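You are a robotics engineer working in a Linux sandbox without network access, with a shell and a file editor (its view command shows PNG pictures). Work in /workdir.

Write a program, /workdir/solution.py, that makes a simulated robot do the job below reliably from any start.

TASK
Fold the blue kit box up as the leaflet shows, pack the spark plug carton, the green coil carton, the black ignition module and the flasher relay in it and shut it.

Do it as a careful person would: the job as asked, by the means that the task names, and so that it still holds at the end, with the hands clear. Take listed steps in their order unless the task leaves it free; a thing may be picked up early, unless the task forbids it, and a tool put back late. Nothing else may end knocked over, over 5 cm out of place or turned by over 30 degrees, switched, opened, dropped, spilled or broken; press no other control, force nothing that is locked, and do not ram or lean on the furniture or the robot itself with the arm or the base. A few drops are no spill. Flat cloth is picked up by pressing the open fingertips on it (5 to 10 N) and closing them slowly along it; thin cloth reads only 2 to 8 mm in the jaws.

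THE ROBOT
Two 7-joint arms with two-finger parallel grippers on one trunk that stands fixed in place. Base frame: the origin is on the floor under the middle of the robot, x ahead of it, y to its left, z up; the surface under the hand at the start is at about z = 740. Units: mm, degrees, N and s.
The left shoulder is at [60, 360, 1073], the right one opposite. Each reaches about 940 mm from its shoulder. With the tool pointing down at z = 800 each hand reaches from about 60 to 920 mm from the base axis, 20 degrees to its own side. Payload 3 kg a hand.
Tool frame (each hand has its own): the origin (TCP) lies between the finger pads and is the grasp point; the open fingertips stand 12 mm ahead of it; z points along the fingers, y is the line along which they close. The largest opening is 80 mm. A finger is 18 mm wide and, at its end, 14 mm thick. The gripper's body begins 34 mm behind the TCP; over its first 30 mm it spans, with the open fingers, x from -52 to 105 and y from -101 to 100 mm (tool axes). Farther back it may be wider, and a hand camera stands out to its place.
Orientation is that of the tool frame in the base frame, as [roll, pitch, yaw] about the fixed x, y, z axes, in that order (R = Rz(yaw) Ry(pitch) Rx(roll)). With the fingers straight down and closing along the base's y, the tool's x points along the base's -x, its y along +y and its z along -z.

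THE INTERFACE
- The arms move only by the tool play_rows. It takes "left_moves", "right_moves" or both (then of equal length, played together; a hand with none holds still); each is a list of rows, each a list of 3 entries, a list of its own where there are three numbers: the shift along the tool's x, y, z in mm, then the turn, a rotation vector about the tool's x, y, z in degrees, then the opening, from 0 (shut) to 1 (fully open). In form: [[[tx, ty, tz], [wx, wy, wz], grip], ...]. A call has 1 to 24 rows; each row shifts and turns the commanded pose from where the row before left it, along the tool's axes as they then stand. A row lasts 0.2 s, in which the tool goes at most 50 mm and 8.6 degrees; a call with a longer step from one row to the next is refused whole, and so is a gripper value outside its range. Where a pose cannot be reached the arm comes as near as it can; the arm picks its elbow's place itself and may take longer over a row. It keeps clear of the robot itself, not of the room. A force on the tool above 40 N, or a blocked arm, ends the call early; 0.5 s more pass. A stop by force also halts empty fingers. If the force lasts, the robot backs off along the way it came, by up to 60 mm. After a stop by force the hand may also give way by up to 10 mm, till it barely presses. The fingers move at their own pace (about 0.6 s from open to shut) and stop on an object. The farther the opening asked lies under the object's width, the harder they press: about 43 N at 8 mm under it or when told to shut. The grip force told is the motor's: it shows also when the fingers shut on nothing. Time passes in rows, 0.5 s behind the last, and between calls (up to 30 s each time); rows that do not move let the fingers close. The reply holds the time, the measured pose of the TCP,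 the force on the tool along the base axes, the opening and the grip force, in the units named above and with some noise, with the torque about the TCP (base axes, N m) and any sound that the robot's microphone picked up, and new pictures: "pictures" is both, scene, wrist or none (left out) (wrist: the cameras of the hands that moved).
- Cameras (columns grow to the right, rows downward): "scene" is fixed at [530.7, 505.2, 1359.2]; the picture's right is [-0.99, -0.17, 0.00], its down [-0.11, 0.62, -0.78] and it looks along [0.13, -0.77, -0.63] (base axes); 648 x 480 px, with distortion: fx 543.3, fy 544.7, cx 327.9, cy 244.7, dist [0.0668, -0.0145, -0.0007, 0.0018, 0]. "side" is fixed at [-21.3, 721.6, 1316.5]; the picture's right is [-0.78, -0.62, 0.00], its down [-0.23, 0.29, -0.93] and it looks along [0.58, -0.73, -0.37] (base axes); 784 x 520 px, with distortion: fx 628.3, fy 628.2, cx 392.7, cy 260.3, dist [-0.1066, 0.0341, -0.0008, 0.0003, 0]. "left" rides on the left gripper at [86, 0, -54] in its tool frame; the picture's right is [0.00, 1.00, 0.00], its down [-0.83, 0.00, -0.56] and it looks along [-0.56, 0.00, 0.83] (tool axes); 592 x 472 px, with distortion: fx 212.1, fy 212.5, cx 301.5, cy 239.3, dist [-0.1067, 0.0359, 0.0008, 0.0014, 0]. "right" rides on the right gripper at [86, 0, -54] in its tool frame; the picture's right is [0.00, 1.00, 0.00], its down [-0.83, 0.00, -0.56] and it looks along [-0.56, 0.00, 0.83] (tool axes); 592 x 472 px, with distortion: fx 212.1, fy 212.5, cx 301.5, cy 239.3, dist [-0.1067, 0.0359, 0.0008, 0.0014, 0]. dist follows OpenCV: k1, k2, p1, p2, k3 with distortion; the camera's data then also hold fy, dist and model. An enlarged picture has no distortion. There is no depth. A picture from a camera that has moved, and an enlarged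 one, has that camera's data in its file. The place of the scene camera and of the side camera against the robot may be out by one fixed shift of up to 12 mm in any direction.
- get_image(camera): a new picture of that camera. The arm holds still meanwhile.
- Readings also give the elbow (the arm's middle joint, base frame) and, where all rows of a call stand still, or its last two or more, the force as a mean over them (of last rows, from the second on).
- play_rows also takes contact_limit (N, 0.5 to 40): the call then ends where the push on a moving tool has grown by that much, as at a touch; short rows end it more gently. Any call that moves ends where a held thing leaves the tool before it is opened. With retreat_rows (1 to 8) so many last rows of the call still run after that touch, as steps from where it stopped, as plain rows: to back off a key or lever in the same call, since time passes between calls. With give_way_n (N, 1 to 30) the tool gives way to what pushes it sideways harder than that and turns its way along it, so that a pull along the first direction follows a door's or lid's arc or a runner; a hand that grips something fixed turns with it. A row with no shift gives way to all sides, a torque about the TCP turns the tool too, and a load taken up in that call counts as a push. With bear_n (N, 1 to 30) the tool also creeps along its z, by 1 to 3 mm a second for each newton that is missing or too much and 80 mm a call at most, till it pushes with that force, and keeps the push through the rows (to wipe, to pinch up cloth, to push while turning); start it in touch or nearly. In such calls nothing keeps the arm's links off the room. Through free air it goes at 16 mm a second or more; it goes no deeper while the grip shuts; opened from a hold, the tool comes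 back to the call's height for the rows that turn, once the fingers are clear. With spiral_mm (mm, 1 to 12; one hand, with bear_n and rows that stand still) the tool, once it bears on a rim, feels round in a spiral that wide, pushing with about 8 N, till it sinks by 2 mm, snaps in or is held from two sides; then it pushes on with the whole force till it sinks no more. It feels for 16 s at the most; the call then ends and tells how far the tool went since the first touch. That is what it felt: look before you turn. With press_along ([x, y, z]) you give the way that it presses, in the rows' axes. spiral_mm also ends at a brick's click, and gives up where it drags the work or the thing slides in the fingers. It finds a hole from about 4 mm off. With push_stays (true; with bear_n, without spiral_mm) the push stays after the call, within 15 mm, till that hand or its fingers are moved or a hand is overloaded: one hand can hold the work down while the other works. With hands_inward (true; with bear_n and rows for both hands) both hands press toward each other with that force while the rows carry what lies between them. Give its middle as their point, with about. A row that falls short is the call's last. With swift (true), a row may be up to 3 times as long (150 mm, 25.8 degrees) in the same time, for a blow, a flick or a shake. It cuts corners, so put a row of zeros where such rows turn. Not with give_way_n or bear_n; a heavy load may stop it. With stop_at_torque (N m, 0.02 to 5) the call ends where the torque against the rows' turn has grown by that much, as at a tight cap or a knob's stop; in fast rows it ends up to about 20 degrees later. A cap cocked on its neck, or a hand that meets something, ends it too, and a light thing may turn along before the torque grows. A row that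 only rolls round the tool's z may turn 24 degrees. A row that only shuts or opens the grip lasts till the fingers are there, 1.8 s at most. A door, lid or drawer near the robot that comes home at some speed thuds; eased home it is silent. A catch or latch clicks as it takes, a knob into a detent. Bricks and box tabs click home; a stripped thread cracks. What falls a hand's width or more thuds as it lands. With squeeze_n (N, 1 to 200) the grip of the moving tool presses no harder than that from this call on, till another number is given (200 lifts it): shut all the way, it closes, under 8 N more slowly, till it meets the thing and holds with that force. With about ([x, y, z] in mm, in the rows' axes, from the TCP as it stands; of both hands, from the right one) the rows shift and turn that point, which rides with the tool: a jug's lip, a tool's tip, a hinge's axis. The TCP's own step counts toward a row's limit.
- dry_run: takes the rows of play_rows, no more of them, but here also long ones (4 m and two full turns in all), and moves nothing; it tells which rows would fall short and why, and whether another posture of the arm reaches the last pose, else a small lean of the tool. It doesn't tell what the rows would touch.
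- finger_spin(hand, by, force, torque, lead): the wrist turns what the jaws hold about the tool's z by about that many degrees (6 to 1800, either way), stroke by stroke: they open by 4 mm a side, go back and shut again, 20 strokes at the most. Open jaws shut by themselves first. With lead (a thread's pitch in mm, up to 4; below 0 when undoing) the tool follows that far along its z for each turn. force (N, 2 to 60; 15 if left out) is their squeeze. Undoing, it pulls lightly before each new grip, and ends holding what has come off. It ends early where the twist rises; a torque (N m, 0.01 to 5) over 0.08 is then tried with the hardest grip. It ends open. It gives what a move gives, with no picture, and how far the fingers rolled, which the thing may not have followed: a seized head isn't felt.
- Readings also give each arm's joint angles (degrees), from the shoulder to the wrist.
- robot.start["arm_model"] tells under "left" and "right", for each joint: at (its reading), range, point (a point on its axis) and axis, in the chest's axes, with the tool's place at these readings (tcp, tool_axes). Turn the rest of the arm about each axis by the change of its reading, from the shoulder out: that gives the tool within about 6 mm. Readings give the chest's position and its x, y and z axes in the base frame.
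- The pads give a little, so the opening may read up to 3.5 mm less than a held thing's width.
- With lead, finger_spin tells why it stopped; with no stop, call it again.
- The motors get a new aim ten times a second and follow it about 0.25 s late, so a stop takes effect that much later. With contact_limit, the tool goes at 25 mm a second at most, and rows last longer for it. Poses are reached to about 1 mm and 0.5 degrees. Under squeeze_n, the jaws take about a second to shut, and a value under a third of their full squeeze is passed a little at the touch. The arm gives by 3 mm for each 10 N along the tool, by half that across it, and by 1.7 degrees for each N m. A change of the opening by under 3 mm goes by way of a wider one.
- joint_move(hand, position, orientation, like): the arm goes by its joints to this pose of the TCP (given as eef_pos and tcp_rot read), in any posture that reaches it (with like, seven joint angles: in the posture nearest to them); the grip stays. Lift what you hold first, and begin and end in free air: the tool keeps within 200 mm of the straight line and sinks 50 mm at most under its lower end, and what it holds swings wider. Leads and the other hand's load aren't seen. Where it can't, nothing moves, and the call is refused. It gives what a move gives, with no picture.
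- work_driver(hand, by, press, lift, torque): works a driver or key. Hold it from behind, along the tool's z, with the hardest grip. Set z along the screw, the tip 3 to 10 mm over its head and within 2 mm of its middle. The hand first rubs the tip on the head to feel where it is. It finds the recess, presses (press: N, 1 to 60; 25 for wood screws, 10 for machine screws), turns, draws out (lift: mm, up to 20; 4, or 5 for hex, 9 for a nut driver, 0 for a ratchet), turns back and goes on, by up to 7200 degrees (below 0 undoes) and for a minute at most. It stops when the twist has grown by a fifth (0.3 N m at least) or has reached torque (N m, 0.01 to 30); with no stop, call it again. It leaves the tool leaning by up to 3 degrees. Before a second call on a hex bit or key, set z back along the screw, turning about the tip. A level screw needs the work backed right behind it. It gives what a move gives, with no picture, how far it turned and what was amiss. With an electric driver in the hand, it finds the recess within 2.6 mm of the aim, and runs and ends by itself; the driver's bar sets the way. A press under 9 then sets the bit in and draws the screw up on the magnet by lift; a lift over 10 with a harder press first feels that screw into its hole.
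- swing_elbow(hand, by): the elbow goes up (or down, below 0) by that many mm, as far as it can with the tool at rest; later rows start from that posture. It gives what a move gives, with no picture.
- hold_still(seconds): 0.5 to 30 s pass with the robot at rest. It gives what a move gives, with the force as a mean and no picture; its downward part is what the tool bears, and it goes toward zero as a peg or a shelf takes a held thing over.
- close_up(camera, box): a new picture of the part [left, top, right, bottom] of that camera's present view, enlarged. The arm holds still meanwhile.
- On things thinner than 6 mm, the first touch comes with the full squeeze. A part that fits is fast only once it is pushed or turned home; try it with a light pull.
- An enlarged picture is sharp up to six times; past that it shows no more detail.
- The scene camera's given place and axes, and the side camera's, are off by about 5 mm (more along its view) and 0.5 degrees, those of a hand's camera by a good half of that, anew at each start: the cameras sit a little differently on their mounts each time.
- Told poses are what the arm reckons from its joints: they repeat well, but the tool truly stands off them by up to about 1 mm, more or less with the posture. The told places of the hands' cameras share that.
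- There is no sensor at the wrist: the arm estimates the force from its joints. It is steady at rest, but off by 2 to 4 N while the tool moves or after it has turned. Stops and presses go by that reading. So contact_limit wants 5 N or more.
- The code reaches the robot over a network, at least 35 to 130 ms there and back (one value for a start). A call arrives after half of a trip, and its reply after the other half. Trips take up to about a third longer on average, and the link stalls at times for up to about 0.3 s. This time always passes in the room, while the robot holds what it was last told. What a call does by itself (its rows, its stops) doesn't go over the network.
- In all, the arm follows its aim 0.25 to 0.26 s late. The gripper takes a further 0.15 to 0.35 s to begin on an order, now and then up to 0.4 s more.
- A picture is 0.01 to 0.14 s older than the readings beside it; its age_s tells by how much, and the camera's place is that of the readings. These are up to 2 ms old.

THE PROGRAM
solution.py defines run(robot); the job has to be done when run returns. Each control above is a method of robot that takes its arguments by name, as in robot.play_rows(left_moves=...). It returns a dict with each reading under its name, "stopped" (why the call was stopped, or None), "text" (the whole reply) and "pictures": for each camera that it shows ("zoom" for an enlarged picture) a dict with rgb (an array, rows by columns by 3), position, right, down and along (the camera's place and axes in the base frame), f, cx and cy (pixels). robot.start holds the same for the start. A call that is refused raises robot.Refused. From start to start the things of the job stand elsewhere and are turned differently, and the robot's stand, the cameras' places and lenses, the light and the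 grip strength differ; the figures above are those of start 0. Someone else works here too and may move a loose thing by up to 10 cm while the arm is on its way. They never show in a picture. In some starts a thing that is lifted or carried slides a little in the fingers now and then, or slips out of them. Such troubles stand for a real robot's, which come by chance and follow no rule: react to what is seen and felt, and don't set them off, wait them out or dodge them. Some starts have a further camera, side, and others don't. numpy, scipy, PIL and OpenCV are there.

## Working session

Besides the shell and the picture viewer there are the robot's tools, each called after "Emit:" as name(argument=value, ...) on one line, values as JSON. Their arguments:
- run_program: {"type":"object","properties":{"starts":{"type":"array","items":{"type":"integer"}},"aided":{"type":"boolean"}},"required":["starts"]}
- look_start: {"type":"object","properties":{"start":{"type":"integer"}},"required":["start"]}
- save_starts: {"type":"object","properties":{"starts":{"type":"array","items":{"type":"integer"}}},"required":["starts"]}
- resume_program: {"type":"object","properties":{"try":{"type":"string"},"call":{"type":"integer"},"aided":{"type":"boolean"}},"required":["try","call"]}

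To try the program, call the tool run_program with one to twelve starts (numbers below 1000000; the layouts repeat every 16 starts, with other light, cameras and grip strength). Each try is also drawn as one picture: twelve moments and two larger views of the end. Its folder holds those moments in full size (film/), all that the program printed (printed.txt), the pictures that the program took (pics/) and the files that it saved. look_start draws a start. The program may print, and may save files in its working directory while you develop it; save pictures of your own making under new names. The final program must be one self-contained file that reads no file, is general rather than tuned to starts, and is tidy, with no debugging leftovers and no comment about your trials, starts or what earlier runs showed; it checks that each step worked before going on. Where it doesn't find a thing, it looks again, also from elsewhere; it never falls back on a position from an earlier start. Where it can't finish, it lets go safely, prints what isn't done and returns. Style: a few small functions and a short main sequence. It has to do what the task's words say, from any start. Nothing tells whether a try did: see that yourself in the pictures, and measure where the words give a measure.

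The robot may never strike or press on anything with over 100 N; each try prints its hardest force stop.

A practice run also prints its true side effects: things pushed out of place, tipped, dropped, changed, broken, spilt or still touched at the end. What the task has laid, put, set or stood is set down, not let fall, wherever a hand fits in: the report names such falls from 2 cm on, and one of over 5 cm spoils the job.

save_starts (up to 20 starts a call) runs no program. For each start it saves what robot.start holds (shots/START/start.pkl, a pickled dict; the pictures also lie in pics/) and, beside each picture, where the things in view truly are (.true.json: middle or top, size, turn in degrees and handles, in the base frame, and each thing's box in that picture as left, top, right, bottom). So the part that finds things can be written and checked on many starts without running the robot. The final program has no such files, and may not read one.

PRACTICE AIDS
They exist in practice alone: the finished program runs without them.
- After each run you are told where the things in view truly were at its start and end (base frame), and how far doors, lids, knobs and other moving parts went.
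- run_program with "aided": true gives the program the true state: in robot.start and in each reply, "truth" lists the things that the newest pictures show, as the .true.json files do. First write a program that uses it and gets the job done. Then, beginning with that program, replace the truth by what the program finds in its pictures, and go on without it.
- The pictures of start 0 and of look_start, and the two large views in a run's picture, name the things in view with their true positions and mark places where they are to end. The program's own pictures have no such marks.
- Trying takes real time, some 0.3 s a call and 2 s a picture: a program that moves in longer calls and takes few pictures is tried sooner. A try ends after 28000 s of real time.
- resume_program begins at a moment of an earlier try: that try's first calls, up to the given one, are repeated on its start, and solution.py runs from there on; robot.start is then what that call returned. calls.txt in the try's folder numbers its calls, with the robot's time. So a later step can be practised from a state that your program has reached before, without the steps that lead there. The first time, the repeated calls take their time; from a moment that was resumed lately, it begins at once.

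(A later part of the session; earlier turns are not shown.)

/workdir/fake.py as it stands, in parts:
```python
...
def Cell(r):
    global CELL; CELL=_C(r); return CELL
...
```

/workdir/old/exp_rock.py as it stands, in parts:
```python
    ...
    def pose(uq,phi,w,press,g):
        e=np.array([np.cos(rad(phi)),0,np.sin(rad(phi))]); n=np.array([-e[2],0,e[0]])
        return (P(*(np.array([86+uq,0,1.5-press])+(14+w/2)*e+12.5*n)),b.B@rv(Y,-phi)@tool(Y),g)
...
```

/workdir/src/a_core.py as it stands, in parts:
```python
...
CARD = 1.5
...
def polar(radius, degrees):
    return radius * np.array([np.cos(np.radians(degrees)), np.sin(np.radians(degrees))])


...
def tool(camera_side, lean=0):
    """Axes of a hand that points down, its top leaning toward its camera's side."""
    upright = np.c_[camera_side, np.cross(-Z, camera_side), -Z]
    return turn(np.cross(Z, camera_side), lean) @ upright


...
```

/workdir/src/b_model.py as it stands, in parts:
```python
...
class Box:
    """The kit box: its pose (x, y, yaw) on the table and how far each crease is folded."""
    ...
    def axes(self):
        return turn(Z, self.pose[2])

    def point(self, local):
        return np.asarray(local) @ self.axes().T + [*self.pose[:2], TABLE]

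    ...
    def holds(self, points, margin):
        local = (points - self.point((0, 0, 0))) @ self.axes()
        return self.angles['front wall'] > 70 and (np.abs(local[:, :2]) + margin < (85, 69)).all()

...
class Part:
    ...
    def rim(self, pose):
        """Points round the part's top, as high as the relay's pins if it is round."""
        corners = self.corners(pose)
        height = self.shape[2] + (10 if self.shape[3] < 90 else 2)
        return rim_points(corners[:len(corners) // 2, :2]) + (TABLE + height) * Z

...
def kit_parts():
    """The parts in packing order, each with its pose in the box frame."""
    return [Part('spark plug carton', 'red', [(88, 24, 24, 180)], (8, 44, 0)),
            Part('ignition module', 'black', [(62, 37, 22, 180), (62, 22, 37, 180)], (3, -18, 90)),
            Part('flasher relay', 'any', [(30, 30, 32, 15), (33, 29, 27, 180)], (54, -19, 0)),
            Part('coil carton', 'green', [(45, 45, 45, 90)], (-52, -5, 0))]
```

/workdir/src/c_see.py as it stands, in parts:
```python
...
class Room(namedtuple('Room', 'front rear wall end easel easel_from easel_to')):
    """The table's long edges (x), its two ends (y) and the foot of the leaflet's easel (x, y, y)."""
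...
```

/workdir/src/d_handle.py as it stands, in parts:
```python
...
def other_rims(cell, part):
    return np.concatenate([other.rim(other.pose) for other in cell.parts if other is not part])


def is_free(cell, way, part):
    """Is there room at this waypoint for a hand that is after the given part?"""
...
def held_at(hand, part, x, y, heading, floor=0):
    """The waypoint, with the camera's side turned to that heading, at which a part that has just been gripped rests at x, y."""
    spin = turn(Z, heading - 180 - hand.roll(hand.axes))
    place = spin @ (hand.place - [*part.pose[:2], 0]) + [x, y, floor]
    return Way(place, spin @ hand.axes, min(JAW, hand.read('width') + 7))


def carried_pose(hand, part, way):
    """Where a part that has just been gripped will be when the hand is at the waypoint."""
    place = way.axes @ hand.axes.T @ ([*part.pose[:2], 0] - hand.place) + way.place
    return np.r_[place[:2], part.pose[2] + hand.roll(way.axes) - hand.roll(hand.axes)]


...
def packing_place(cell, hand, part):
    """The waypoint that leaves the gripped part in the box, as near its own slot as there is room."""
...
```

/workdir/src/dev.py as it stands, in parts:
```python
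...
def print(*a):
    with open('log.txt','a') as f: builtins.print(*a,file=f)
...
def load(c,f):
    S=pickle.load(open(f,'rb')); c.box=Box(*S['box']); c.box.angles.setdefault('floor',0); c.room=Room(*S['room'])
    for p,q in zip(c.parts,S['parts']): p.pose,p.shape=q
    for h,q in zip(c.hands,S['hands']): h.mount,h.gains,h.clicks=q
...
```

Emit:
run_program(starts=[119,120,121,122,123,124,125,126], aided=true)

```text
start 119: the program ran to its end; ended at 1107 s after 716 calls; force stops 0; side effects: none; picture: runs/098_start119/film.png
truly, at the start (base frame, mm): blue kit box middle [664.0, -145.0, 741.0], turned 165.0 degrees; spark plug carton middle [729.0, -547.0, 752.0], turned 150.0 degrees; blue kit box inside top [664.0, -146.0, 742.0], turned 165.0 degrees; green coil carton middle [612.0, -489.0, 762.0], turned -21.0 degrees; black ignition module middle [635.0, 234.0, 751.0], turned -114.0 degrees; flasher relay middle [537.0, 203.0, 760.0], turned -53.0 degrees; blue kit box right lid wing middle [514.0, -314.0, 741.0], turned to 0.0 degrees (shut 90.0, open 0.0); blue kit box lid middle [614.0, -336.0, 741.0], turned to 0.0 degrees (shut 90.0, open 0.0); blue kit box right back ear middle [531.0, -213.0, 741.0], turned to 0.0 degrees (shut 90.0, open 0.0); blue kit box lid flap middle [590.0, -426.0, 741.0], turned to 0.0 degrees (shut 90.0, open 0.0); blue kit box back wall middle [639.0, -242.0, 741.0], turned to -0.0 degrees (shut 90.0, open 0.0); blue kit box right front ear middle [582.0, -19.0, 741.0], turned to -0.0 degrees (shut 90.0, open 0.0); blue kit box left lid wing middle [712.0, -366.0, 741.0], turned to 0.0 degrees (shut 90.0, open 0.0); blue kit box right side middle [556.0, -117.0, 741.0], turned to -0.0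 degrees (shut 90.0, open 0.0); blue kit box left back ear middle [747.0, -270.0, 741.0], turned to 0.0 degrees (shut 90.0, open 0.0); blue kit box wall top middle [697.0, -20.0, 741.0], turned to -0.0 degrees (shut 90.0, open 0.0)
truly, at the end (base frame, mm): blue kit box middle [594.0, -115.0, 741.0], turned 178.0 degrees; spark plug carton middle [587.0, -160.0, 754.0], turned 177.0 degrees; blue kit box inside top [594.0, -116.0, 742.0], turned 178.0 degrees; green coil carton middle [650.0, -115.0, 764.0], turned 178.0 degrees; black ignition module middle [597.0, -104.0, 753.0], turned -94.0 degrees; flasher relay middle [546.0, -94.0, 762.0], turned -23.0 degrees; blue kit box wall top middle [596.0, -42.0, 793.0], turned to 89.4 degrees (shut 90.0, open 0.0); blue kit box back wall middle [591.0, -191.0, 767.0], turned to 87.7 degrees (shut 90.0, open 0.0); blue kit box right back ear middle [532.0, -185.0, 767.0], turned to 89.5 degrees (shut 90.0, open 0.0); blue kit box left back ear middle [649.0, -190.0, 767.0], turned to 89.5 degrees (shut 90.0, open 0.0); blue kit box front wall middle [596.0, -40.0, 767.0], turned to 89.5 degrees (shut 90.0, open 0.0); blue kit box right front ear middle [539.0, -40.0, 767.0], turned to 89.6 degrees (shut 90.0, open 0.0); blue kit box inner wall middle [596.0, -45.0, 767.0], turned to 89.8 degrees (shut 90.0, open 0.0); blue kit box lid flap middle [596.0, -49.0, 770.0], turned to 87.3 degrees (shut 90.0, open 0.0); blue kit box left front ear middle [653.0, -45.0, 767.0], turned to 89.6 degrees (shut 90.0, open 0.0); blue kit box lid middle [593.0, -121.0, 793.0], turned to 92.6 degrees (shut 90.0, open 0.0)
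truly, parts that move: blue kit box right lid wing turns from 90 (shut) to 0 (open) degrees: 0 at the start, -0.1 to 151.3 on the way, 90.1 at the end; blue kit box lid turns from 90 (shut) to 0 (open) degrees: 0 at the start, 0 to 92.6 on the way, 92.6 at the end; blue kit box right back ear turns from 90 (shut) to 0 (open) degrees: 0 at the start, -39.3 to 154.2 on the way, 89.5 at the end; blue kit box lid flap turns from 90 (shut) to 0 (open) degrees: 0 at the start, 0 to 104.3 on the way, 87.3 at the end; blue kit box back wall turns from 90 (shut) to 0 (open) degrees: -0 at the start, -1.6 to 90.5 on the way, 87.7 at the end; blue kit box right front ear turns from 90 (shut) to 0 (open) degrees: -0 at the start, -39.4 to 154.2 on the way, 89.6 at the end; blue kit box left lid wing turns from 90 (shut) to 0 (open) degrees: 0 at the start, 0 to 150.2 on the way, 89.6 at the end; blue kit box right side turns from 90 (shut) to 0 (open) degrees: -0 at the start, -0 to 152.4 on the way, 89.3 at the end

start 120: the program ran to its end; ended at 1194 s after 802 calls; force stops 0; side effects: none; picture: runs/098_start120/film.png
truly, at the start (base frame, mm): blue kit box middle [692.0, -93.0, 741.0], turned 177.0 degrees; spark plug carton middle [876.0, -511.0, 752.0], turned -179.0 degrees; blue kit box inside top [692.0, -94.0, 742.0], turned 177.0 degrees; green coil carton middle [658.0, -501.0, 762.0], turned -29.0 degrees; black ignition module middle [590.0, 140.0, 751.0], turned 46.0 degrees; flasher relay middle [751.0, 150.0, 760.0], turned 35.0 degrees; blue kit box right lid wing middle [580.0, -289.0, 741.0], turned to 0.0 degrees (shut 90.0, open 0.0); blue kit box inner wall middle [700.0, 64.0, 741.0], turned to -0.0 degrees (shut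 90.0, open 0.0); blue kit box wall top middle [699.0, 36.0, 741.0], turned to -0.0 degrees (shut 90.0, open 0.0); blue kit box front wall middle [697.0, 8.0, 741.0], turned to -0.0 degrees (shut 90.0, open 0.0); blue kit box right back ear middle [576.0, -187.0, 741.0], turned to 0.0 degrees (shut 90.0, open 0.0); blue kit box right front ear middle [586.0, 14.0, 741.0], turned to -0.0 degrees (shut 90.0, open 0.0); blue kit box lid middle [683.0, -290.0, 741.0], turned to 0.0 degrees (shut 90.0, open 0.0); blue kit box lid flap middle [678.0, -383.0, 741.0], turned to 0.0 degrees (shut 90.0, open 0.0); blue kit box left front ear middle [809.0, 3.0, 741.0], turned to -0.0 degrees (shut 90.0, open 0.0); blue kit box back wall middle [687.0, -193.0, 741.0], turned to -0.0 degrees (shut 90.0, open 0.0)
truly, at the end (base frame, mm): blue kit box middle [607.0, -113.0, 741.0], turned 176.0 degrees; spark plug carton middle [597.0, -156.0, 754.0], turned 176.0 degrees; blue kit box inside top [607.0, -115.0, 742.0], turned 176.0 degrees; green coil carton middle [659.0, -112.0, 764.0], turned 176.0 degrees; black ignition module middle [605.0, -93.0, 753.0], turned -94.0 degrees; flasher relay middle [555.0, -88.0, 762.0], turned 53.0 degrees; blue kit box wall top middle [612.0, -41.0, 793.0], turned to 88.6 degrees (shut 90.0, open 0.0); blue kit box back wall middle [601.0, -189.0, 767.0], turned to 87.7 degrees (shut 90.0, open 0.0); blue kit box right front ear middle [555.0, -37.0, 767.0], turned to 89.6 degrees (shut 90.0, open 0.0); blue kit box front wall middle [612.0, -39.0, 767.0], turned to 89.5 degrees (shut 90.0, open 0.0); blue kit box right back ear middle [543.0, -182.0, 767.0], turned to 89.5 degrees (shut 90.0, open 0.0); blue kit box left back ear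 middle [660.0, -190.0, 767.0], turned to 89.5 degrees (shut 90.0, open 0.0); blue kit box lid flap middle [611.0, -47.0, 771.0], turned to 87.6 degrees (shut 90.0, open 0.0); blue kit box inner wall middle [612.0, -44.0, 768.0], turned to 90.6 degrees (shut 90.0, open 0.0); folded blue t-shirt middle [647.0, 451.0, 769.0], turned -89.0 degrees; blue kit box left front ear middle [669.0, -45.0, 767.0], turned to 89.6 degrees (shut 90.0, open 0.0)
truly, parts that move: blue kit box right lid wing turns from 90 (shut) to 0 (open) degrees: 0 at the start, -0.1 to 151.8 on the way, 90.6 at the end; blue kit box inner wall turns from 90 (shut) to 0 (open) degrees: -0 at the start, -0.3 to 107.3 on the way, 90.6 at the end; blue kit box wall top turns from 90 (shut) to 0 (open) degrees: -0 at the start, -0.4 to 102.2 on the way, 88.6 at the end; blue kit box front wall turns from 90 (shut) to 0 (open) degrees: -0 at the start, -0 to 90.5 on the way, 89.5 at the end; blue kit box right back ear turns from 90 (shut) to 0 (open) degrees: 0 at the start, -42.6 to 153.7 on the way, 89.5 at the end; blue kit box right front ear turns from 90 (shut) to 0 (open) degrees: -0 at the start, -42.7 to 153.6 on the way, 89.6 at the end; blue kit box lid turns from 90 (shut) to 0 (open) degrees: 0 at the start, -0.4 to 92.2 on the way, 92.2 at the end; blue kit box lid flap turns from 90 (shut) to 0 (open) degrees: 0 at the start, 0 to 107.5 on the way, 87.6 at the end

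start 121: the program ran to its end; ended at 1227 s after 755 calls; force stops 0; side effects: none; picture: runs/098_start121/film.png
truly, at the start (base frame, mm): blue kit box middle [667.0, -218.0, 741.0], turned -6.0 degrees; spark plug carton middle [727.0, -511.0, 752.0], turned -112.0 degrees; blue kit box inside top [667.0, -217.0, 742.0], turned -6.0 degrees; green coil carton middle [570.0, -546.0, 762.0], turned -95.0 degrees; black ignition module middle [673.0, 182.0, 751.0], turned -128.0 degrees; flasher relay middle [547.0, 131.0, 760.0], turned -85.0 degrees; blue kit box left lid wing middle [584.0, -8.0, 741.0], turned to 0.0 degrees (shut 90.0, open 0.0); blue kit box lid flap middle [695.0, 71.0, 741.0], turned to 0.0 degrees (shut 90.0, open 0.0); blue kit box lid middle [686.0, -22.0, 741.0], turned to 0.0 degrees (shut 90.0, open 0.0); blue kit box left back ear middle [566.0, -108.0, 741.0], turned to 0.0 degrees (shut 90.0, open 0.0); blue kit box left front ear middle [546.0, -308.0, 741.0], turned to -0.0 degrees (shut 90.0, open 0.0); blue kit box back wall middle [677.0, -118.0, 741.0], turned to -0.0 degrees (shut 90.0, open 0.0); blue kit box right lid wing middle [789.0, -28.0, 741.0], turned to 0.0 degrees (shut 90.0, open 0.0); blue kit box left side middle [555.0, -207.0, 741.0], turned to -0.0 degrees (shut 90.0, open 0.0); blue kit box right back ear middle [788.0, -130.0, 741.0], turned to 0.0 degrees (shut 90.0, open 0.0); blue kit box inner wall middle [652.0, -375.0, 741.0], turned to -0.0 degrees (shut 90.0, open 0.0)
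truly, at the end (base frame, mm): blue kit box middle [599.0, -113.0, 741.0], turned -180.0 degrees; spark plug carton middle [592.0, -157.0, 754.0], turned 180.0 degrees; blue kit box inside top [599.0, -114.0, 742.0], turned -180.0 degrees; green coil carton middle [651.0, -108.0, 764.0], turned 0.0 degrees; black ignition module middle [597.0, -97.0, 753.0], turned 89.0 degrees; flasher relay middle [546.0, -95.0, 762.0], turned -18.0 degrees; blue kit box wall top middle [599.0, -40.0, 793.0], turned to 89.4 degrees (shut 90.0, open 0.0); blue kit box back wall middle [599.0, -188.0, 767.0], turned to 87.7 degrees (shut 90.0, open 0.0); blue kit box front wall middle [599.0, -38.0, 767.0], turned to 89.5 degrees (shut 90.0, open 0.0); blue kit box right back ear middle [541.0, -185.0, 767.0], turned to 89.5 degrees (shut 90.0, open 0.0); blue kit box inner wall middle [599.0, -43.0, 767.0], turned to 89.8 degrees (shut 90.0, open 0.0); blue kit box right front ear middle [542.0, -41.0, 767.0], turned to 89.6 degrees (shut 90.0, open 0.0); blue kit box lid flap middle [599.0, -47.0, 769.0], turned to 86.8 degrees (shut 90.0, open 0.0); blue kit box left back ear middle [658.0, -185.0, 767.0], turned to 89.5 degrees (shut 90.0, open 0.0); blue kit box left front ear middle [656.0, -40.0, 767.0], turned to 89.6 degrees (shut 90.0, open 0.0); blue kit box lid middle [599.0, -118.0, 792.0], turned to 93.0 degrees (shut 90.0, open 0.0)
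truly, parts that move: blue kit box left lid wing turns from 90 (shut) to 0 (open) degrees: 0 at the start, 0 to 153 on the way, 91.4 at the end; blue kit box lid flap turns from 90 (shut) to 0 (open) degrees: 0 at the start, 0 to 105.2 on the way, 86.8 at the end; blue kit box lid turns from 90 (shut) to 0 (open) degrees: 0 at the start, -0.7 to 93 on the way, 93 at the end; blue kit box left back ear turns from 90 (shut) to 0 (open) degrees: 0 at the start, -46.5 to 151.5 on the way, 89.5 at the end; blue kit box left front ear turns from 90 (shut) to 0 (open) degrees: -0 at the start, -46.6 to 154 on the way, 89.6 at the end; blue kit box back wall turns from 90 (shut) to 0 (open) degrees: -0 at the start, -2 to 90.5 on the way, 87.7 at the end; blue kit box right lid wing turns from 90 (shut) to 0 (open) degrees: 0 at the start, 0 to 152.8 on the way, 90.9 at the end; blue kit box left side turns from 90 (shut) to 0 (open) degrees: -0 at the start, -0 to 154.1 on the way, 89.4 at the end

start 122: the program ran to its end; ended at 1198 s after 789 calls; force stops 1, the hardest at 40 N; side effects: none; picture: runs/098_start122/film.png
truly, at the start (base frame, mm): blue kit box middle [715.0, -181.0, 741.0], turned -179.0 degrees; spark plug carton middle [637.0, -544.0, 752.0], turned -169.0 degrees; blue kit box inside top [715.0, -182.0, 742.0], turned -179.0 degrees; green coil carton middle [742.0, -517.0, 764.0], turned -105.0 degrees; black ignition module middle [884.0, 132.0, 751.0], turned 145.0 degrees; flasher relay middle [770.0, 39.0, 760.0], turned -83.0 degrees; blue kit box right lid wing middle [616.0, -384.0, 741.0], turned to 0.0 degrees (shut 90.0, open 0.0); blue kit box right back ear middle [605.0, -283.0, 741.0], turned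 to 0.0 degrees (shut 90.0, open 0.0); blue kit box right front ear middle [601.0, -82.0, 741.0], turned to -0.0 degrees (shut 90.0, open 0.0); blue kit box right side middle [603.0, -183.0, 741.0], turned to -0.0 degrees (shut 90.0, open 0.0); blue kit box inner wall middle [712.0, -24.0, 741.0], turned to -0.0 degrees (shut 90.0, open 0.0); blue kit box wall top middle [712.0, -52.0, 741.0], turned to -0.0 degrees (shut 90.0, open 0.0); blue kit box front wall middle [713.0, -80.0, 741.0], turned to -0.0 degrees (shut 90.0, open 0.0); blue kit box lid middle [719.0, -379.0, 741.0], turned to -0.0 degrees (shut 90.0, open 0.0); blue kit box back wall middle [717.0, -282.0, 741.0], turned to -0.0 degrees (shut 90.0, open 0.0); blue kit box lid flap middle [720.0, -472.0, 741.0], turned to -0.0 degrees (shut 90.0, open 0.0)
truly, at the end (base frame, mm): blue kit box middle [596.0, -117.0, 741.0], turned 179.0 degrees; spark plug carton middle [588.0, -162.0, 754.0], turned 180.0 degrees; blue kit box inside top [596.0, -118.0, 742.0], turned 179.0 degrees; green coil carton middle [648.0, -113.0, 764.0], turned 179.0 degrees; black ignition module middle [593.0, -100.0, 753.0], turned 88.0 degrees; flasher relay middle [543.0, -98.0, 762.0], turned -25.0 degrees; blue kit box wall top middle [597.0, -44.0, 793.0], turned to 88.7 degrees (shut 90.0, open 0.0); blue kit box back wall middle [596.0, -193.0, 767.0], turned to 87.7 degrees (shut 90.0, open 0.0); blue kit box right back ear middle [537.0, -189.0, 767.0], turned to 89.5 degrees (shut 90.0, open 0.0); blue kit box left back ear middle [654.0, -190.0, 767.0], turned to 89.5 degrees (shut 90.0, open 0.0); blue kit box front wall middle [597.0, -42.0, 767.0], turned to 89.5 degrees (shut 90.0, open 0.0); blue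 kit box inner wall middle [597.0, -47.0, 767.0], turned to 90.5 degrees (shut 90.0, open 0.0); blue kit box lid flap middle [597.0, -51.0, 771.0], turned to 87.5 degrees (shut 90.0, open 0.0); blue kit box right front ear middle [540.0, -44.0, 767.0], turned to 89.6 degrees (shut 90.0, open 0.0); folded blue t-shirt middle [647.0, 451.0, 769.0], turned -89.0 degrees; blue kit box left front ear middle [654.0, -45.0, 767.0], turned to 89.6 degrees (shut 90.0, open 0.0)
truly, parts that move: blue kit box right lid wing turns from 90 (shut) to 0 (open) degrees: 0 at the start, 0 to 152.1 on the way, 90.5 at the end; blue kit box right back ear turns from 90 (shut) to 0 (open) degrees: 0 at the start, -44.1 to 151.1 on the way, 89.5 at the end; blue kit box right front ear turns from 90 (shut) to 0 (open) degrees: -0 at the start, -44.2 to 154.2 on the way, 89.6 at the end; blue kit box right side turns from 90 (shut) to 0 (open) degrees: -0 at the start, -0.1 to 153.5 on the way, 89.2 at the end; blue kit box inner wall turns from 90 (shut) to 0 (open) degrees: -0 at the start, -0 to 110.4 on the way, 90.5 at the end; blue kit box wall top turns from 90 (shut) to 0 (open) degrees: -0 at the start, -0.4 to 102.3 on the way, 88.7 at the end; blue kit box front wall turns from 90 (shut) to 0 (open) degrees: -0 at the start, -0 to 90.5 on the way, 89.5 at the end; blue kit box lid turns from 90 (shut) to 0 (open) degrees: -0 at the start, -0.6 to 92.4 on the way, 92.4 at the end

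start 123: the program ran to its end; ended at 1239 s after 828 calls; force stops 2, the hardest at 40 N; side effects: none; picture: runs/098_start123/film.png
truly, at the start (base frame, mm): blue kit box middle [695.0, -29.0, 741.0], turned 164.0 degrees; spark plug carton middle [678.0, -525.0, 752.0], turned -135.0 degrees; blue kit box inside top [695.0, -30.0, 742.0], turned 164.0 degrees; green coil carton middle [787.0, -440.0, 762.0], turned -99.0 degrees; black ignition module middle [547.0, 184.0, 751.0], turned 57.0 degrees; flasher relay middle [634.0, 169.0, 760.0], turned 13.0 degrees; blue kit box right lid wing middle [542.0, -195.0, 741.0], turned to 0.0 degrees (shut 90.0, open 0.0); blue kit box lid flap middle [617.0, -309.0, 741.0], turned to 0.0 degrees (shut 90.0, open 0.0); blue kit box lid middle [642.0, -219.0, 741.0], turned to 0.0 degrees (shut 90.0, open 0.0); blue kit box right back ear middle [561.0, -95.0, 741.0], turned to 0.0 degrees (shut 90.0, open 0.0); blue kit box right front ear middle [615.0, 99.0, 741.0], turned to -0.0 degrees (shut 90.0, open 0.0); blue kit box back wall middle [668.0, -126.0, 741.0], turned to -0.0 degrees (shut 90.0, open 0.0); blue kit box left lid wing middle [740.0, -250.0, 741.0], turned to 0.0 degrees (shut 90.0, open 0.0); blue kit box right side middle [588.0, 1.0, 741.0], turned to -0.0 degrees (shut 90.0, open 0.0); blue kit box front wall middle [723.0, 68.0, 741.0], turned to -0.0 degrees (shut 90.0, open 0.0); blue kit box wall top middle [730.0, 95.0, 741.0], turned to -0.0 degrees (shut 90.0, open 0.0)
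truly, at the end (base frame, mm): blue kit box middle [598.0, -119.0, 741.0], turned 178.0 degrees; spark plug carton middle [590.0, -162.0, 754.0], turned 178.0 degrees; blue kit box inside top [598.0, -120.0, 742.0], turned 178.0 degrees; green coil carton middle [650.0, -115.0, 764.0], turned -91.0 degrees; black ignition module middle [598.0, -98.0, 753.0], turned -91.0 degrees; flasher relay middle [546.0, -98.0, 762.0], turned 74.0 degrees; blue kit box wall top middle [600.0, -46.0, 793.0], turned to 89.0 degrees (shut 90.0, open 0.0); blue kit box back wall middle [596.0, -194.0, 767.0], turned to 87.7 degrees (shut 90.0, open 0.0); blue kit box right back ear middle [538.0, -190.0, 767.0], turned to 89.5 degrees (shut 90.0, open 0.0); blue kit box left back ear middle [654.0, -193.0, 767.0], turned to 89.5 degrees (shut 90.0, open 0.0); blue kit box front wall middle [600.0, -44.0, 767.0], turned to 89.5 degrees (shut 90.0, open 0.0); blue kit box right front ear middle [543.0, -45.0, 767.0], turned to 89.6 degrees (shut 90.0, open 0.0); blue kit box inner wall middle [600.0, -49.0, 767.0], turned to 90.2 degrees (shut 90.0, open 0.0); blue kit box lid flap middle [600.0, -53.0, 770.0], turned to 87.2 degrees (shut 90.0, open 0.0); blue kit box left front ear middle [657.0, -48.0, 767.0], turned to 89.6 degrees (shut 90.0, open 0.0); blue kit box lid middle [598.0, -124.0, 792.0], turned to 92.7 degrees (shut 90.0, open 0.0)
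truly, parts that move: blue kit box right lid wing turns from 90 (shut) to 0 (open) degrees: 0 at the start, 0 to 153 on the way, 91.1 at the end; blue kit box lid flap turns from 90 (shut) to 0 (open) degrees: 0 at the start, 0 to 104.6 on the way, 87.2 at the end; blue kit box lid turns from 90 (shut) to 0 (open) degrees: 0 at the start, -0.1 to 92.7 on the way, 92.7 at the end; blue kit box right back ear turns from 90 (shut) to 0 (open) degrees: 0 at the start, -39 to 152.7 on the way, 89.5 at the end; blue kit box right front ear turns from 90 (shut) to 0 (open) degrees: -0 at the start, -39 to 153.9 on the way, 89.6 at the end; blue kit box back wall turns from 90 (shut) to 0 (open) degrees: -0 at the start, -1.2 to 90.5 on the way, 87.7 at the end; blue kit box left lid wing turns from 90 (shut) to 0 (open) degrees: 0 at the start, 0 to 154 on the way, 91.9 at the end; blue kit box right side turns from 90 (shut) to 0 (open) degrees: -0 at the start, -0 to 152.4 on the way, 89.6 at the end

start 124: the program ran to its end; ended at 1531 s after 1017 calls; force stops 2, the hardest at 40 N; side effects: none; picture: runs/098_start124/film.png
truly, at the start (base frame, mm): blue kit box middle [693.0, -53.0, 741.0], turned -177.0 degrees; spark plug carton middle [773.0, -409.0, 752.0], turned 55.0 degrees; blue kit box inside top [693.0, -54.0, 742.0], turned -177.0 degrees; green coil carton middle [681.0, -592.0, 762.0], turned -145.0 degrees; black ignition module middle [713.0, 221.0, 751.0], turned -13.0 degrees; flasher relay middle [553.0, 165.0, 760.0], turned 101.0 degrees; blue kit box inner wall middle [685.0, 104.0, 741.0], turned to -0.0 degrees (shut 90.0, open 0.0); blue kit box right lid wing middle [600.0, -259.0, 741.0], turned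 to 0.0 degrees (shut 90.0, open 0.0); blue kit box wall top middle [686.0, 76.0, 741.0], turned to -0.0 degrees (shut 90.0, open 0.0); blue kit box right back ear middle [586.0, -158.0, 741.0], turned to 0.0 degrees (shut 90.0, open 0.0); blue kit box front wall middle [688.0, 48.0, 741.0], turned to -0.0 degrees (shut 90.0, open 0.0); blue kit box right front ear middle [576.0, 43.0, 741.0], turned to -0.0 degrees (shut 90.0, open 0.0); blue kit box left front ear middle [799.0, 54.0, 741.0], turned to -0.0 degrees (shut 90.0, open 0.0); blue kit box lid middle [702.0, -250.0, 741.0], turned to 0.0 degrees (shut 90.0, open 0.0); blue kit box right side middle [581.0, -58.0, 741.0], turned to -0.0 degrees (shut 90.0, open 0.0); blue kit box lid flap middle [706.0, -343.0, 741.0], turned to 0.0 degrees (shut 90.0, open 0.0)
truly, at the end (base frame, mm): blue kit box middle [596.0, -114.0, 741.0], turned -179.0 degrees; spark plug carton middle [589.0, -160.0, 754.0], turned 1.0 degrees; blue kit box inside top [596.0, -116.0, 742.0], turned -179.0 degrees; green coil carton middle [683.0, -569.0, 762.0], turned 180.0 degrees; black ignition module middle [593.0, -96.0, 753.0], turned -89.0 degrees; flasher relay middle [655.0, -97.0, 762.0], turned 165.0 degrees; blue kit box lid flap middle [601.0, -368.0, 852.0], turned to 44.3 degrees (shut 90.0, open 0.0); blue kit box left lid wing middle [682.0, -290.0, 818.0], turned to 91.2 degrees (shut 90.0, open 0.0); blue kit box lid middle [600.0, -298.0, 798.0], turned to -1.0 degrees (shut 90.0, open 0.0); blue kit box right lid wing middle [518.0, -293.0, 818.0], turned to 91.3 degrees (shut 90.0, open 0.0); blue kit box wall top middle [595.0, -42.0, 793.0], turned to 88.3 degrees (shut 90.0, open 0.0); blue kit box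 back wall middle [598.0, -212.0, 753.0], turned to 28.4 degrees (shut 90.0, open 0.0); blue kit box front wall middle [595.0, -40.0, 767.0], turned to 89.5 degrees (shut 90.0, open 0.0); blue kit box inner wall middle [595.0, -45.0, 768.0], turned to 90.9 degrees (shut 90.0, open 0.0); blue kit box right front ear middle [538.0, -43.0, 767.0], turned to 89.6 degrees (shut 90.0, open 0.0); blue kit box left front ear middle [652.0, -41.0, 767.0], turned to 89.6 degrees (shut 90.0, open 0.0)
truly, parts that move: blue kit box inner wall turns from 90 (shut) to 0 (open) degrees: -0 at the start, -1.6 to 108.1 on the way, 90.9 at the end; blue kit box right lid wing turns from 90 (shut) to 0 (open) degrees: 0 at the start, -0.1 to 153.1 on the way, 91.3 at the end; blue kit box wall top turns from 90 (shut) to 0 (open) degrees: -0 at the start, -0.5 to 102.2 on the way, 88.3 at the end; blue kit box right back ear turns from 90 (shut) to 0 (open) degrees: 0 at the start, -50.6 to 151.7 on the way, 90.2 at the end; blue kit box front wall turns from 90 (shut) to 0 (open) degrees: -0 at the start, -0.1 to 90.5 on the way, 89.5 at the end; blue kit box right front ear turns from 90 (shut) to 0 (open) degrees: -0 at the start, -50.7 to 153.7 on the way, 89.6 at the end; blue kit box left front ear turns from 90 (shut) to 0 (open) degrees: -0 at the start, -32 to 153.8 on the way, 89.6 at the end; blue kit box lid turns from 90 (shut) to 0 (open) degrees: 0 at the start, -1 to 13.4 on the way, -1 at the end

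start 125: the program ran to its end; ended at 1209 s after 779 calls; force stops 1, the hardest at 40 N; side effects: none; picture: runs/098_start125/film.png
truly, at the start (base frame, mm): blue kit box middle [675.0, -188.0, 741.0], turned -179.0 degrees; spark plug carton middle [626.0, -479.0, 754.0], turned 3.0 degrees; blue kit box inside top [675.0, -189.0, 742.0], turned -179.0 degrees; green coil carton middle [759.0, -534.0, 762.0], turned -13.0 degrees; black ignition module middle [643.0, 178.0, 751.0], turned -38.0 degrees; flasher relay middle [784.0, 125.0, 760.0], turned -126.0 degrees; blue kit box right lid wing middle [575.0, -391.0, 741.0], turned to 0.0 degrees (shut 90.0, open 0.0); blue kit box right back ear middle [565.0, -289.0, 741.0], turned to 0.0 degrees (shut 90.0, open 0.0); blue kit box lid flap middle [679.0, -478.0, 741.0], turned to -0.0 degrees (shut 90.0, open 0.0); blue kit box lid middle [678.0, -386.0, 741.0], turned to -0.0 degrees (shut 90.0, open 0.0); blue kit box back wall middle [677.0, -289.0, 741.0], turned to 0.0 degrees (shut 90.0, open 0.0); blue kit box right front ear middle [562.0, -88.0, 741.0], turned to 0.0 degrees (shut 90.0, open 0.0); blue kit box right side middle [563.0, -189.0, 741.0], turned to 0.0 degrees (shut 90.0, open 0.0); blue kit box inner wall middle [673.0, -31.0, 741.0], turned to -0.0 degrees (shut 90.0, open 0.0); blue kit box left lid wing middle [781.0, -388.0, 741.0], turned to 0.0 degrees (shut 90.0, open 0.0); blue kit box wall top middle [673.0, -59.0, 741.0], turned to -0.0 degrees (shut 90.0, open 0.0)
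truly, at the end (base frame, mm): blue kit box middle [597.0, -117.0, 741.0], turned -180.0 degrees; spark plug carton middle [589.0, -162.0, 754.0], turned 0.0 degrees; blue kit box inside top [597.0, -119.0, 742.0], turned -180.0 degrees; green coil carton middle [650.0, -115.0, 764.0], turned 90.0 degrees; black ignition module middle [595.0, -98.0, 753.0], turned -90.0 degrees; flasher relay middle [543.0, -99.0, 762.0], turned -96.0 degrees; blue kit box wall top middle [597.0, -45.0, 793.0], turned to 89.6 degrees (shut 90.0, open 0.0); blue kit box back wall middle [597.0, -193.0, 767.0], turned to 87.7 degrees (shut 90.0, open 0.0); blue kit box right back ear middle [538.0, -190.0, 767.0], turned to 89.5 degrees (shut 90.0, open 0.0); blue kit box left back ear middle [655.0, -190.0, 767.0], turned to 89.5 degrees (shut 90.0, open 0.0); blue kit box front wall middle [597.0, -42.0, 767.0], turned to 89.5 degrees (shut 90.0, open 0.0); blue kit box inner wall middle [597.0, -48.0, 767.0], turned to 89.6 degrees (shut 90.0, open 0.0); blue kit box lid flap middle [597.0, -51.0, 770.0], turned to 87.3 degrees (shut 90.0, open 0.0); blue kit box right front ear middle [540.0, -45.0, 767.0], turned to 89.6 degrees (shut 90.0, open 0.0); blue kit box left front ear middle [654.0, -45.0, 767.0], turned to 89.6 degrees (shut 90.0, open 0.0); blue kit box lid middle [597.0, -123.0, 793.0], turned to 92.5 degrees (shut 90.0, open 0.0)
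truly, parts that move: blue kit box right lid wing turns from 90 (shut) to 0 (open) degrees: 0 at the start, 0 to 151.5 on the way, 89.8 at the end; blue kit box right back ear turns from 90 (shut) to 0 (open) degrees: 0 at the start, -43.9 to 151.4 on the way, 89.5 at the end; blue kit box lid flap turns from 90 (shut) to 0 (open) degrees: -0 at the start, -0 to 103.8 on the way, 87.3 at the end; blue kit box lid turns from 90 (shut) to 0 (open) degrees: -0 at the start, -0.5 to 92.5 on the way, 92.5 at the end; blue kit box back wall turns from 90 (shut) to 0 (open) degrees: 0 at the start, -3.6 to 90.5 on the way, 87.7 at the end; blue kit box right front ear turns from 90 (shut) to 0 (open) degrees: 0 at the start, -44 to 153.9 on the way, 89.6 at the end; blue kit box right side turns from 90 (shut) to 0 (open) degrees: 0 at the start, -0.2 to 153.5 on the way, 89.3 at the end; blue kit box inner wall turns from 90 (shut) to 0 (open) degrees: -0 at the start, -0 to 106.3 on the way, 89.6 at the end

start 126: the program ran to its end; ended at 1275 s after 819 calls; force stops 0; side effects: none; picture: runs/098_start126/film.png
truly, at the start (base frame, mm): blue kit box middle [697.0, -172.0, 741.0], turned -169.0 degrees; spark plug carton middle [553.0, -625.0, 752.0], turned 82.0 degrees; blue kit box inside top [697.0, -173.0, 742.0], turned -169.0 degrees; green coil carton middle [656.0, -557.0, 762.0], turned 24.0 degrees; black ignition module middle [686.0, 118.0, 751.0], turned -149.0 degrees; flasher relay middle [606.0, 99.0, 760.0], turned -37.0 degrees; blue kit box inner wall middle [666.0, -18.0, 741.0], turned to -0.0 degrees (shut 90.0, open 0.0); blue kit box wall top middle [672.0, -45.0, 741.0], turned to -0.0 degrees (shut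 90.0, open 0.0); blue kit box right lid wing middle [635.0, -389.0, 741.0], turned to 0.0 degrees (shut 90.0, open 0.0); blue kit box right back ear middle [606.0, -291.0, 741.0], turned to 0.0 degrees (shut 90.0, open 0.0); blue kit box front wall middle [677.0, -73.0, 741.0], turned to -0.0 degrees (shut 90.0, open 0.0); blue kit box right front ear middle [567.0, -94.0, 741.0], turned to -0.0 degrees (shut 90.0, open 0.0); blue kit box left front ear middle [787.0, -51.0, 741.0], turned to -0.0 degrees (shut 90.0, open 0.0); blue kit box right side middle [587.0, -193.0, 741.0], turned to -0.0 degrees (shut 90.0, open 0.0); blue kit box lid middle [735.0, -366.0, 741.0], turned to 0.0 degrees (shut 90.0, open 0.0); blue kit box back wall middle [716.0, -270.0, 741.0], turned to -0.0 degrees (shut 90.0, open 0.0)
truly, at the end (base frame, mm): blue kit box middle [595.0, -114.0, 741.0], turned -179.0 degrees; spark plug carton middle [586.0, -159.0, 754.0], turned 180.0 degrees; blue kit box inside top [595.0, -116.0, 742.0], turned -179.0 degrees; green coil carton middle [648.0, -110.0, 764.0], turned 0.0 degrees; black ignition module middle [592.0, -98.0, 753.0], turned 91.0 degrees; flasher relay middle [542.0, -97.0, 762.0], turned 26.0 degrees; blue kit box wall top middle [593.0, -42.0, 793.0], turned to 87.9 degrees (shut 90.0, open 0.0); blue kit box back wall middle [596.0, -190.0, 767.0], turned to 87.7 degrees (shut 90.0, open 0.0); blue kit box right back ear middle [537.0, -188.0, 767.0], turned to 89.5 degrees (shut 90.0, open 0.0); blue kit box front wall middle [593.0, -40.0, 767.0], turned to 89.5 degrees (shut 90.0, open 0.0); blue kit box inner wall middle [593.0, -45.0, 768.0], turned to 91.3 degrees (shut 90.0, open 0.0); blue kit box lid flap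 middle [593.0, -48.0, 770.0], turned to 87.3 degrees (shut 90.0, open 0.0); blue kit box left back ear middle [655.0, -186.0, 767.0], turned to 89.5 degrees (shut 90.0, open 0.0); blue kit box right front ear middle [536.0, -43.0, 767.0], turned to 89.6 degrees (shut 90.0, open 0.0); blue kit box left front ear middle [650.0, -41.0, 767.0], turned to 89.6 degrees (shut 90.0, open 0.0); folded blue t-shirt middle [647.0, 451.0, 769.0], turned -89.0 degrees
truly, parts that move: blue kit box inner wall turns from 90 (shut) to 0 (open) degrees: -0 at the start, -0 to 108.9 on the way, 91.3 at the end; blue kit box wall top turns from 90 (shut) to 0 (open) degrees: -0 at the start, -0.5 to 102.5 on the way, 87.9 at the end; blue kit box right lid wing turns from 90 (shut) to 0 (open) degrees: 0 at the start, 0 to 151.7 on the way, 90.2 at the end; blue kit box right back ear turns from 90 (shut) to 0 (open) degrees: 0 at the start, -46.5 to 151.1 on the way, 89.5 at the end; blue kit box front wall turns from 90 (shut) to 0 (open) degrees: -0 at the start, -0 to 90.5 on the way, 89.5 at the end; blue kit box right front ear turns from 90 (shut) to 0 (open) degrees: -0 at the start, -46.6 to 153.3 on the way, 89.6 at the end; blue kit box left front ear turns from 90 (shut) to 0 (open) degrees: -0 at the start, -37.9 to 153.9 on the way, 89.6 at the end; blue kit box right side turns from 90 (shut) to 0 (open) degrees: -0 at the start, -1.2 to 154.1 on the way, 89.3 at the end
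```

```bash
cd /workdir; ./ls_
```

```text
== 098_start119 0:#0 1:#56 2:#128 3:#196 4:#257 5:#336 6:#380 7:#443 8:#476 9:#634 END #698 t=1085 real 901 clicks 2 picks 6
BW=87 lid=93/93 flap=59/87 NWG=92/90 FWG=90 
== 098_start120 0:#0 1:#105 2:#177 3:#229 4:#291 5:#367 6:#411 7:#474 8:#509 9:#723 END #785 t=1174 real 921 clicks 2 picks 8
  TROUBLE #677  right hand): the held thing left the tool[pack, relocate, g, put]
BW=88 lid=92/92 flap=60/88 NWG=92/91 FWG=92 
== 098_start121 0:#0 1:#101 2:#173 3:#245 4:#306 5:#384 6:#427 7:#490 8:#524 9:#677 END #739 t=1206 real 960 clicks 2 picks 7
  TROUBLE #580  left hand): the held thing left the tool[pack, relocate, g, put]
BW=88 lid=92/93 flap=63/87 NWG=93/91 FWG=92 
== 098_start122 0:#0 1:#115 2:#187 3:#257 4:#311 5:#415 6:#459 7:#523 8:#553 9:#716 END #772 t=1178 real 918 clicks 2 picks 7
  TROUBLE #330  right hand):  40 N [fold_front, hold, move, play]
BW=87 lid=93/92 flap=64/88 NWG=92/90 FWG=92 
== 098_start123 0:#0 1:#163 2:#236 3:#325 4:#382 5:#463 6:#508 7:#571 8:#604 9:#746 END #810 t=1217 real 961 clicks 2 picks 8
  TROUBLE #251  left hand):  40 N [fold_sides, fold_side, fold_until, fold_up]
  TROUBLE #383  right hand):  40 N [survey, withdraw, play]
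BW=88 lid=92/93 flap=64/87 NWG=93/91 FWG=93 
== 098_start124 0:#0 1:#101 2:#173 3:#228 4:#287 5:#612 6:#656 7:#720 8:#750 clicks 3 picks 13
  TROUBLE #319  left hand):  40 N [fold_front, prise, move, play]
  TROUBLE #405  left hand):  40 N [fold_front, seat_tabs, move, play]
  TROUBLE #516 the tabs have not clicked into their slots [fold_front]
  TROUBLE #912 no room to set the coil carton down [pack, relocate, g, put]
  TROUBLE #931 no room to set the coil carton down [pack, relocate, g, put]
  TROUBLE #954 no room to set the coil carton down [pack, relocate, g, put]
  TROUBLE #973 no room to set the coil carton down [pack, relocate, g, put]
  TROUBLE #994 no room to set the coil carton down [pack, relocate, g, put]
  TROUBLE #1013 no room to set the coil carton down [pack, relocate, g, put]
BW=35/28 flap=44/44 NWG=94/91 FWG=92/91 
== 098_start125 0:#0 1:#105 2:#177 3:#255 4:#315 5:#423 6:#467 7:#530 8:#560 9:#698 END #762 t=1189 real 937 clicks 2 picks 6
  TROUBLE #343  left hand):  40 N [fold_front, prise, move, play]
BW=87 lid=93/92 flap=63/87 NWG=92/90 FWG=92 
== 098_start126 0:#0 1:#76 2:#149 3:#228 4:#288 5:#440 6:#485 7:#549 8:#582 9:#745 END #802 t=1253 real 1002 clicks 2 picks 9
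  TROUBLE #311 the ignition module is not properly in the jaws [square_up, clear_table, relocate, g]
  TROUBLE #335  left hand): the held thing left the tool[square_up, clear_table, relocate, g]
BW=87 lid=93/92 flap=64/87 NWG=92/90 FWG=91 
```

```bash
cd /workdir; grep -vE 'drift|CLOSE' runs/098_start124/log.txt | awk '/STEP 8/,0' | head -32 | sed -E "s/ +/ /g; s/ (NS|FS|NFE|FFE|FW|WT|IW|NBE|FBE)=(8[5-9]|9[0-6])(\/(8[5-9]|9[0-6]))?\b//g" | cut -c1-170; grep ' box ' runs/098_start124/log.txt | tail -1
```

```text
STEP 8 pack #750 t=1224 real 1025
 #763 t=1239 box lr [ 595.6 -116.3 180.9] err [-0.4 -2.3 -0.1] BW=35/32 flap=44/44 NWG=94/91 FWG=92/91
 #763 parts spark[790 -522 0]e[4 -1 -1] flasher[547 189 11]e[0 0 -6] coil[685 -596 30]e[4 -4 -5] ignition[714 223 -18]e[1 2 -6]
 #775 parts spark[786 -520 0]e[0 0 -1]
 #780 pick spark plug carton right [ 786.9 -520.9 762. ] roll 0 lean -0 w 23.6
 #792 put spark plug carton [ 588.3 -160.4 763.5]
 #798 t=1282 box lr [ 596.1 -116.5 180.7] err [ 0.1 -2.5 -0.3] BW=35/32 flap=44/44 NWG=94/91 FWG=92/91
 #798 parts ignition[714 223 -18]e[2 2 -6] flasher[549 188 11]e[2 -2 -6] coil[685 -595 26]e[4 -4 -9]
 #803 parts ignition[715 220 -12]e[2 -1 0]
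 #808 pick ignition module left [715.1 220.4 762. ] roll -13 lean 0 w 37.5
 #816 put ignition module [592.9 -98.5 763.5]
 #825 t=1317 box lr [ 595. -116.4 181.2] err [-1. -2.4 0.2] BW=35/32 flap=44/44 NWG=94/91 FWG=92/91
 #825 parts flasher[549 188 0]e[2 -2 -2] coil[685 -595 27]e[4 -3 -7]
 #830 parts flasher[546 189 18]e[-1 0 2]
 #835 pick flasher relay left [546. 189.5 762. ] roll -26 lean 0 w 30.1
 #847 put flasher relay [654.6 -96.2 763.5]
 #854 t=1352 box lr [ 595. -116.1 181.1] err [-1. -2.1 0.1] BW=35/32 flap=44/44 NWG=94/91 FWG=92/91
 #854 parts coil[683 -595 31]e[2 -3 -4]
 #860 parts coil[681 -592 36]e[0 0 1]
 #865 pick coil carton right [ 681.5 -592.4 774. ] roll -84 lean 20 w 58.6
 #872 put coil carton [ 680. -570. 774.]
 #878 t=1376 box lr [ 595.3 -116. 181.5] err [-0.7 -2. 0.5] BW=35/28 flap=44/44 NWG=94/91 FWG=92/91
 #878 parts coil[682 -571 30]e[2 -3 2]
 #884 parts coil[680 -569 28]e[0 -1 0]
 #889 pick coil carton right [ 680. -569.6 774. ] roll -62 lean 10 w 44.0
 #896 put coil carton [ 680. -570. 774.]
 #901 t=1400 box lr [ 595.5 -116. 181.3] err [-0.5 -2. 0.3] BW=35/28 flap=44/44 NWG=94/91 FWG=92/91
 #901 parts coil[681 -571 3]e[2 -2 4]
 #907 parts coil[680 -570 0]e[2 -1 0]
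 #912 pick coil carton right [ 680.5 -570.4 774. ] roll -90 lean 0 w 44.0
 #912 put coil carton None
 TROUBLE #912 no room to set the coil carton down [('pack', 1154), ('relocate', 828), ('g', 1321), ('put', 737)]
  #1002 t=1515 box lr [ 595.3 -116.1  181.3] err [-0.7 -2.1  0.3] FW=90/90 WT=90/88 IW=90/91 BW=35/28 flap=44/44 NS=89 NFE=95 NBE=90/90 NWG=94/91 FS=91 FFE=95 FBE=91/91 FWG=92/91
```

```bash
cd /workdir && sed -n '835,847p' runs/098_start124/calls.txt | awk '{printf "%s ",$4}'; cat > t20.py <<'E'
exec(open('off.py').read())
class H(Hand):
    def __init__(s,n): s.name=n; s.side=1 if n=='left' else -1
    def reaches(s,way): return True
    def read(s,k): return s.w
c=Cell.__new__(Cell); c.left,c.right=c.hands=H('left'),H('right'); c.parts=kit_parts()
D=pickle.load(open('runs/098_start124/d0854_box.pkl','rb')); P=pickle.load(open('runs/098_start124/d0830_parts.pkl','rb'))
c.box=Box(D['pose'],D['angles']); c.room=Room(*D['room']); print(D['angles'])
for p,q in zip(c.parts,P['parts']): p.pose,p.shape=q; print(p.name,p.pose,(np.r_[p.pose[:2],0]-c.box.point((0,0,0)))@c.box.axes())
p=c.parts[2]; p.pose=np.array([546,189.5,18]); h=c.left; h.place=np.array([546,189.5,762]); h.axes=tool(np.r_[polar(1,154),0]); h.w=30.1
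print(packing_place(c,h,p).place)
for spin in (0,90):
  for dy in range(-18,19,6):
    row=''
    for dx in range(-12,19,6):
        x,y,_=c.box.point((54+dx,-19+dy,0)); way=held_at(h,p,x,y,c.box.pose[2]+spin,CARD); rim=p.rim(carried_pose(h,p,way))
        row+=' %d%d%d'%(c.box.holds(rim,6),cdist([*rim[:,:2],(x,y)],other_rims(c,p)[:,:2]).min()>6,is_free(c,way,p))
    print(spin,dy,row)
E
python3 t20.py
```

```text
play_rows dry_run play_rows play_rows play_rows joint_move joint_move joint_move joint_move play_rows play_rows play_rows play_rows {'floor': 0.0, 'front wall': 90, 'wall top': 90, 'inner wall': 90, 'back wall': np.float64(34.7618970043514), 'lid': 0.0, 'flap': np.float64(44.239831271601666), 'near side': np.float64(89.37330500153978), 'near front ear': np.float64(95.2206354553493), 'near back ear': np.float64(89.64257154384848), 'near wing': np.float64(93.53439514072404), 'far side': np.float64(91.1347198537643), 'far front ear': np.float64(94.6289975933672), 'far back ear': np.float64(90.604110965856), 'far wing': np.float64(92.22295845237167)}
spark plug carton [ 588.3 -160.4    0.9] [   7.63   43.83 -740.  ]
ignition module [592.87 -98.53 -89.25] [   1.8   -17.93 -740.  ]
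flasher relay [549.1 188.    0. ] [  39.76 -305.29 -740.  ]
coil carton [ 685.   -595.     27.75] [ -80.24  480.3  -740.  ]
[654.64 -96.21 763.5 ]
0 -18  110 110 110 110 010 010
0 -12  110 110 110 110 010 010
0 -6  110 110 110 110 010 010
0 0  110 110 110 110 011 010
0 6  110 110 110 110 010 010
0 12  110 110 110 110 010 010
0 18  110 110 110 110 010 010
90 -18  110 110 110 110 010 011
90 -12  110 110 110 110 010 011
90 -6  110 110 110 110 010 011
90 0  110 110 110 110 010 011
90 6  110 110 110 110 010 011
90 12  110 110 110 110 010 011
90 18  110 110 110 110 010 011
```

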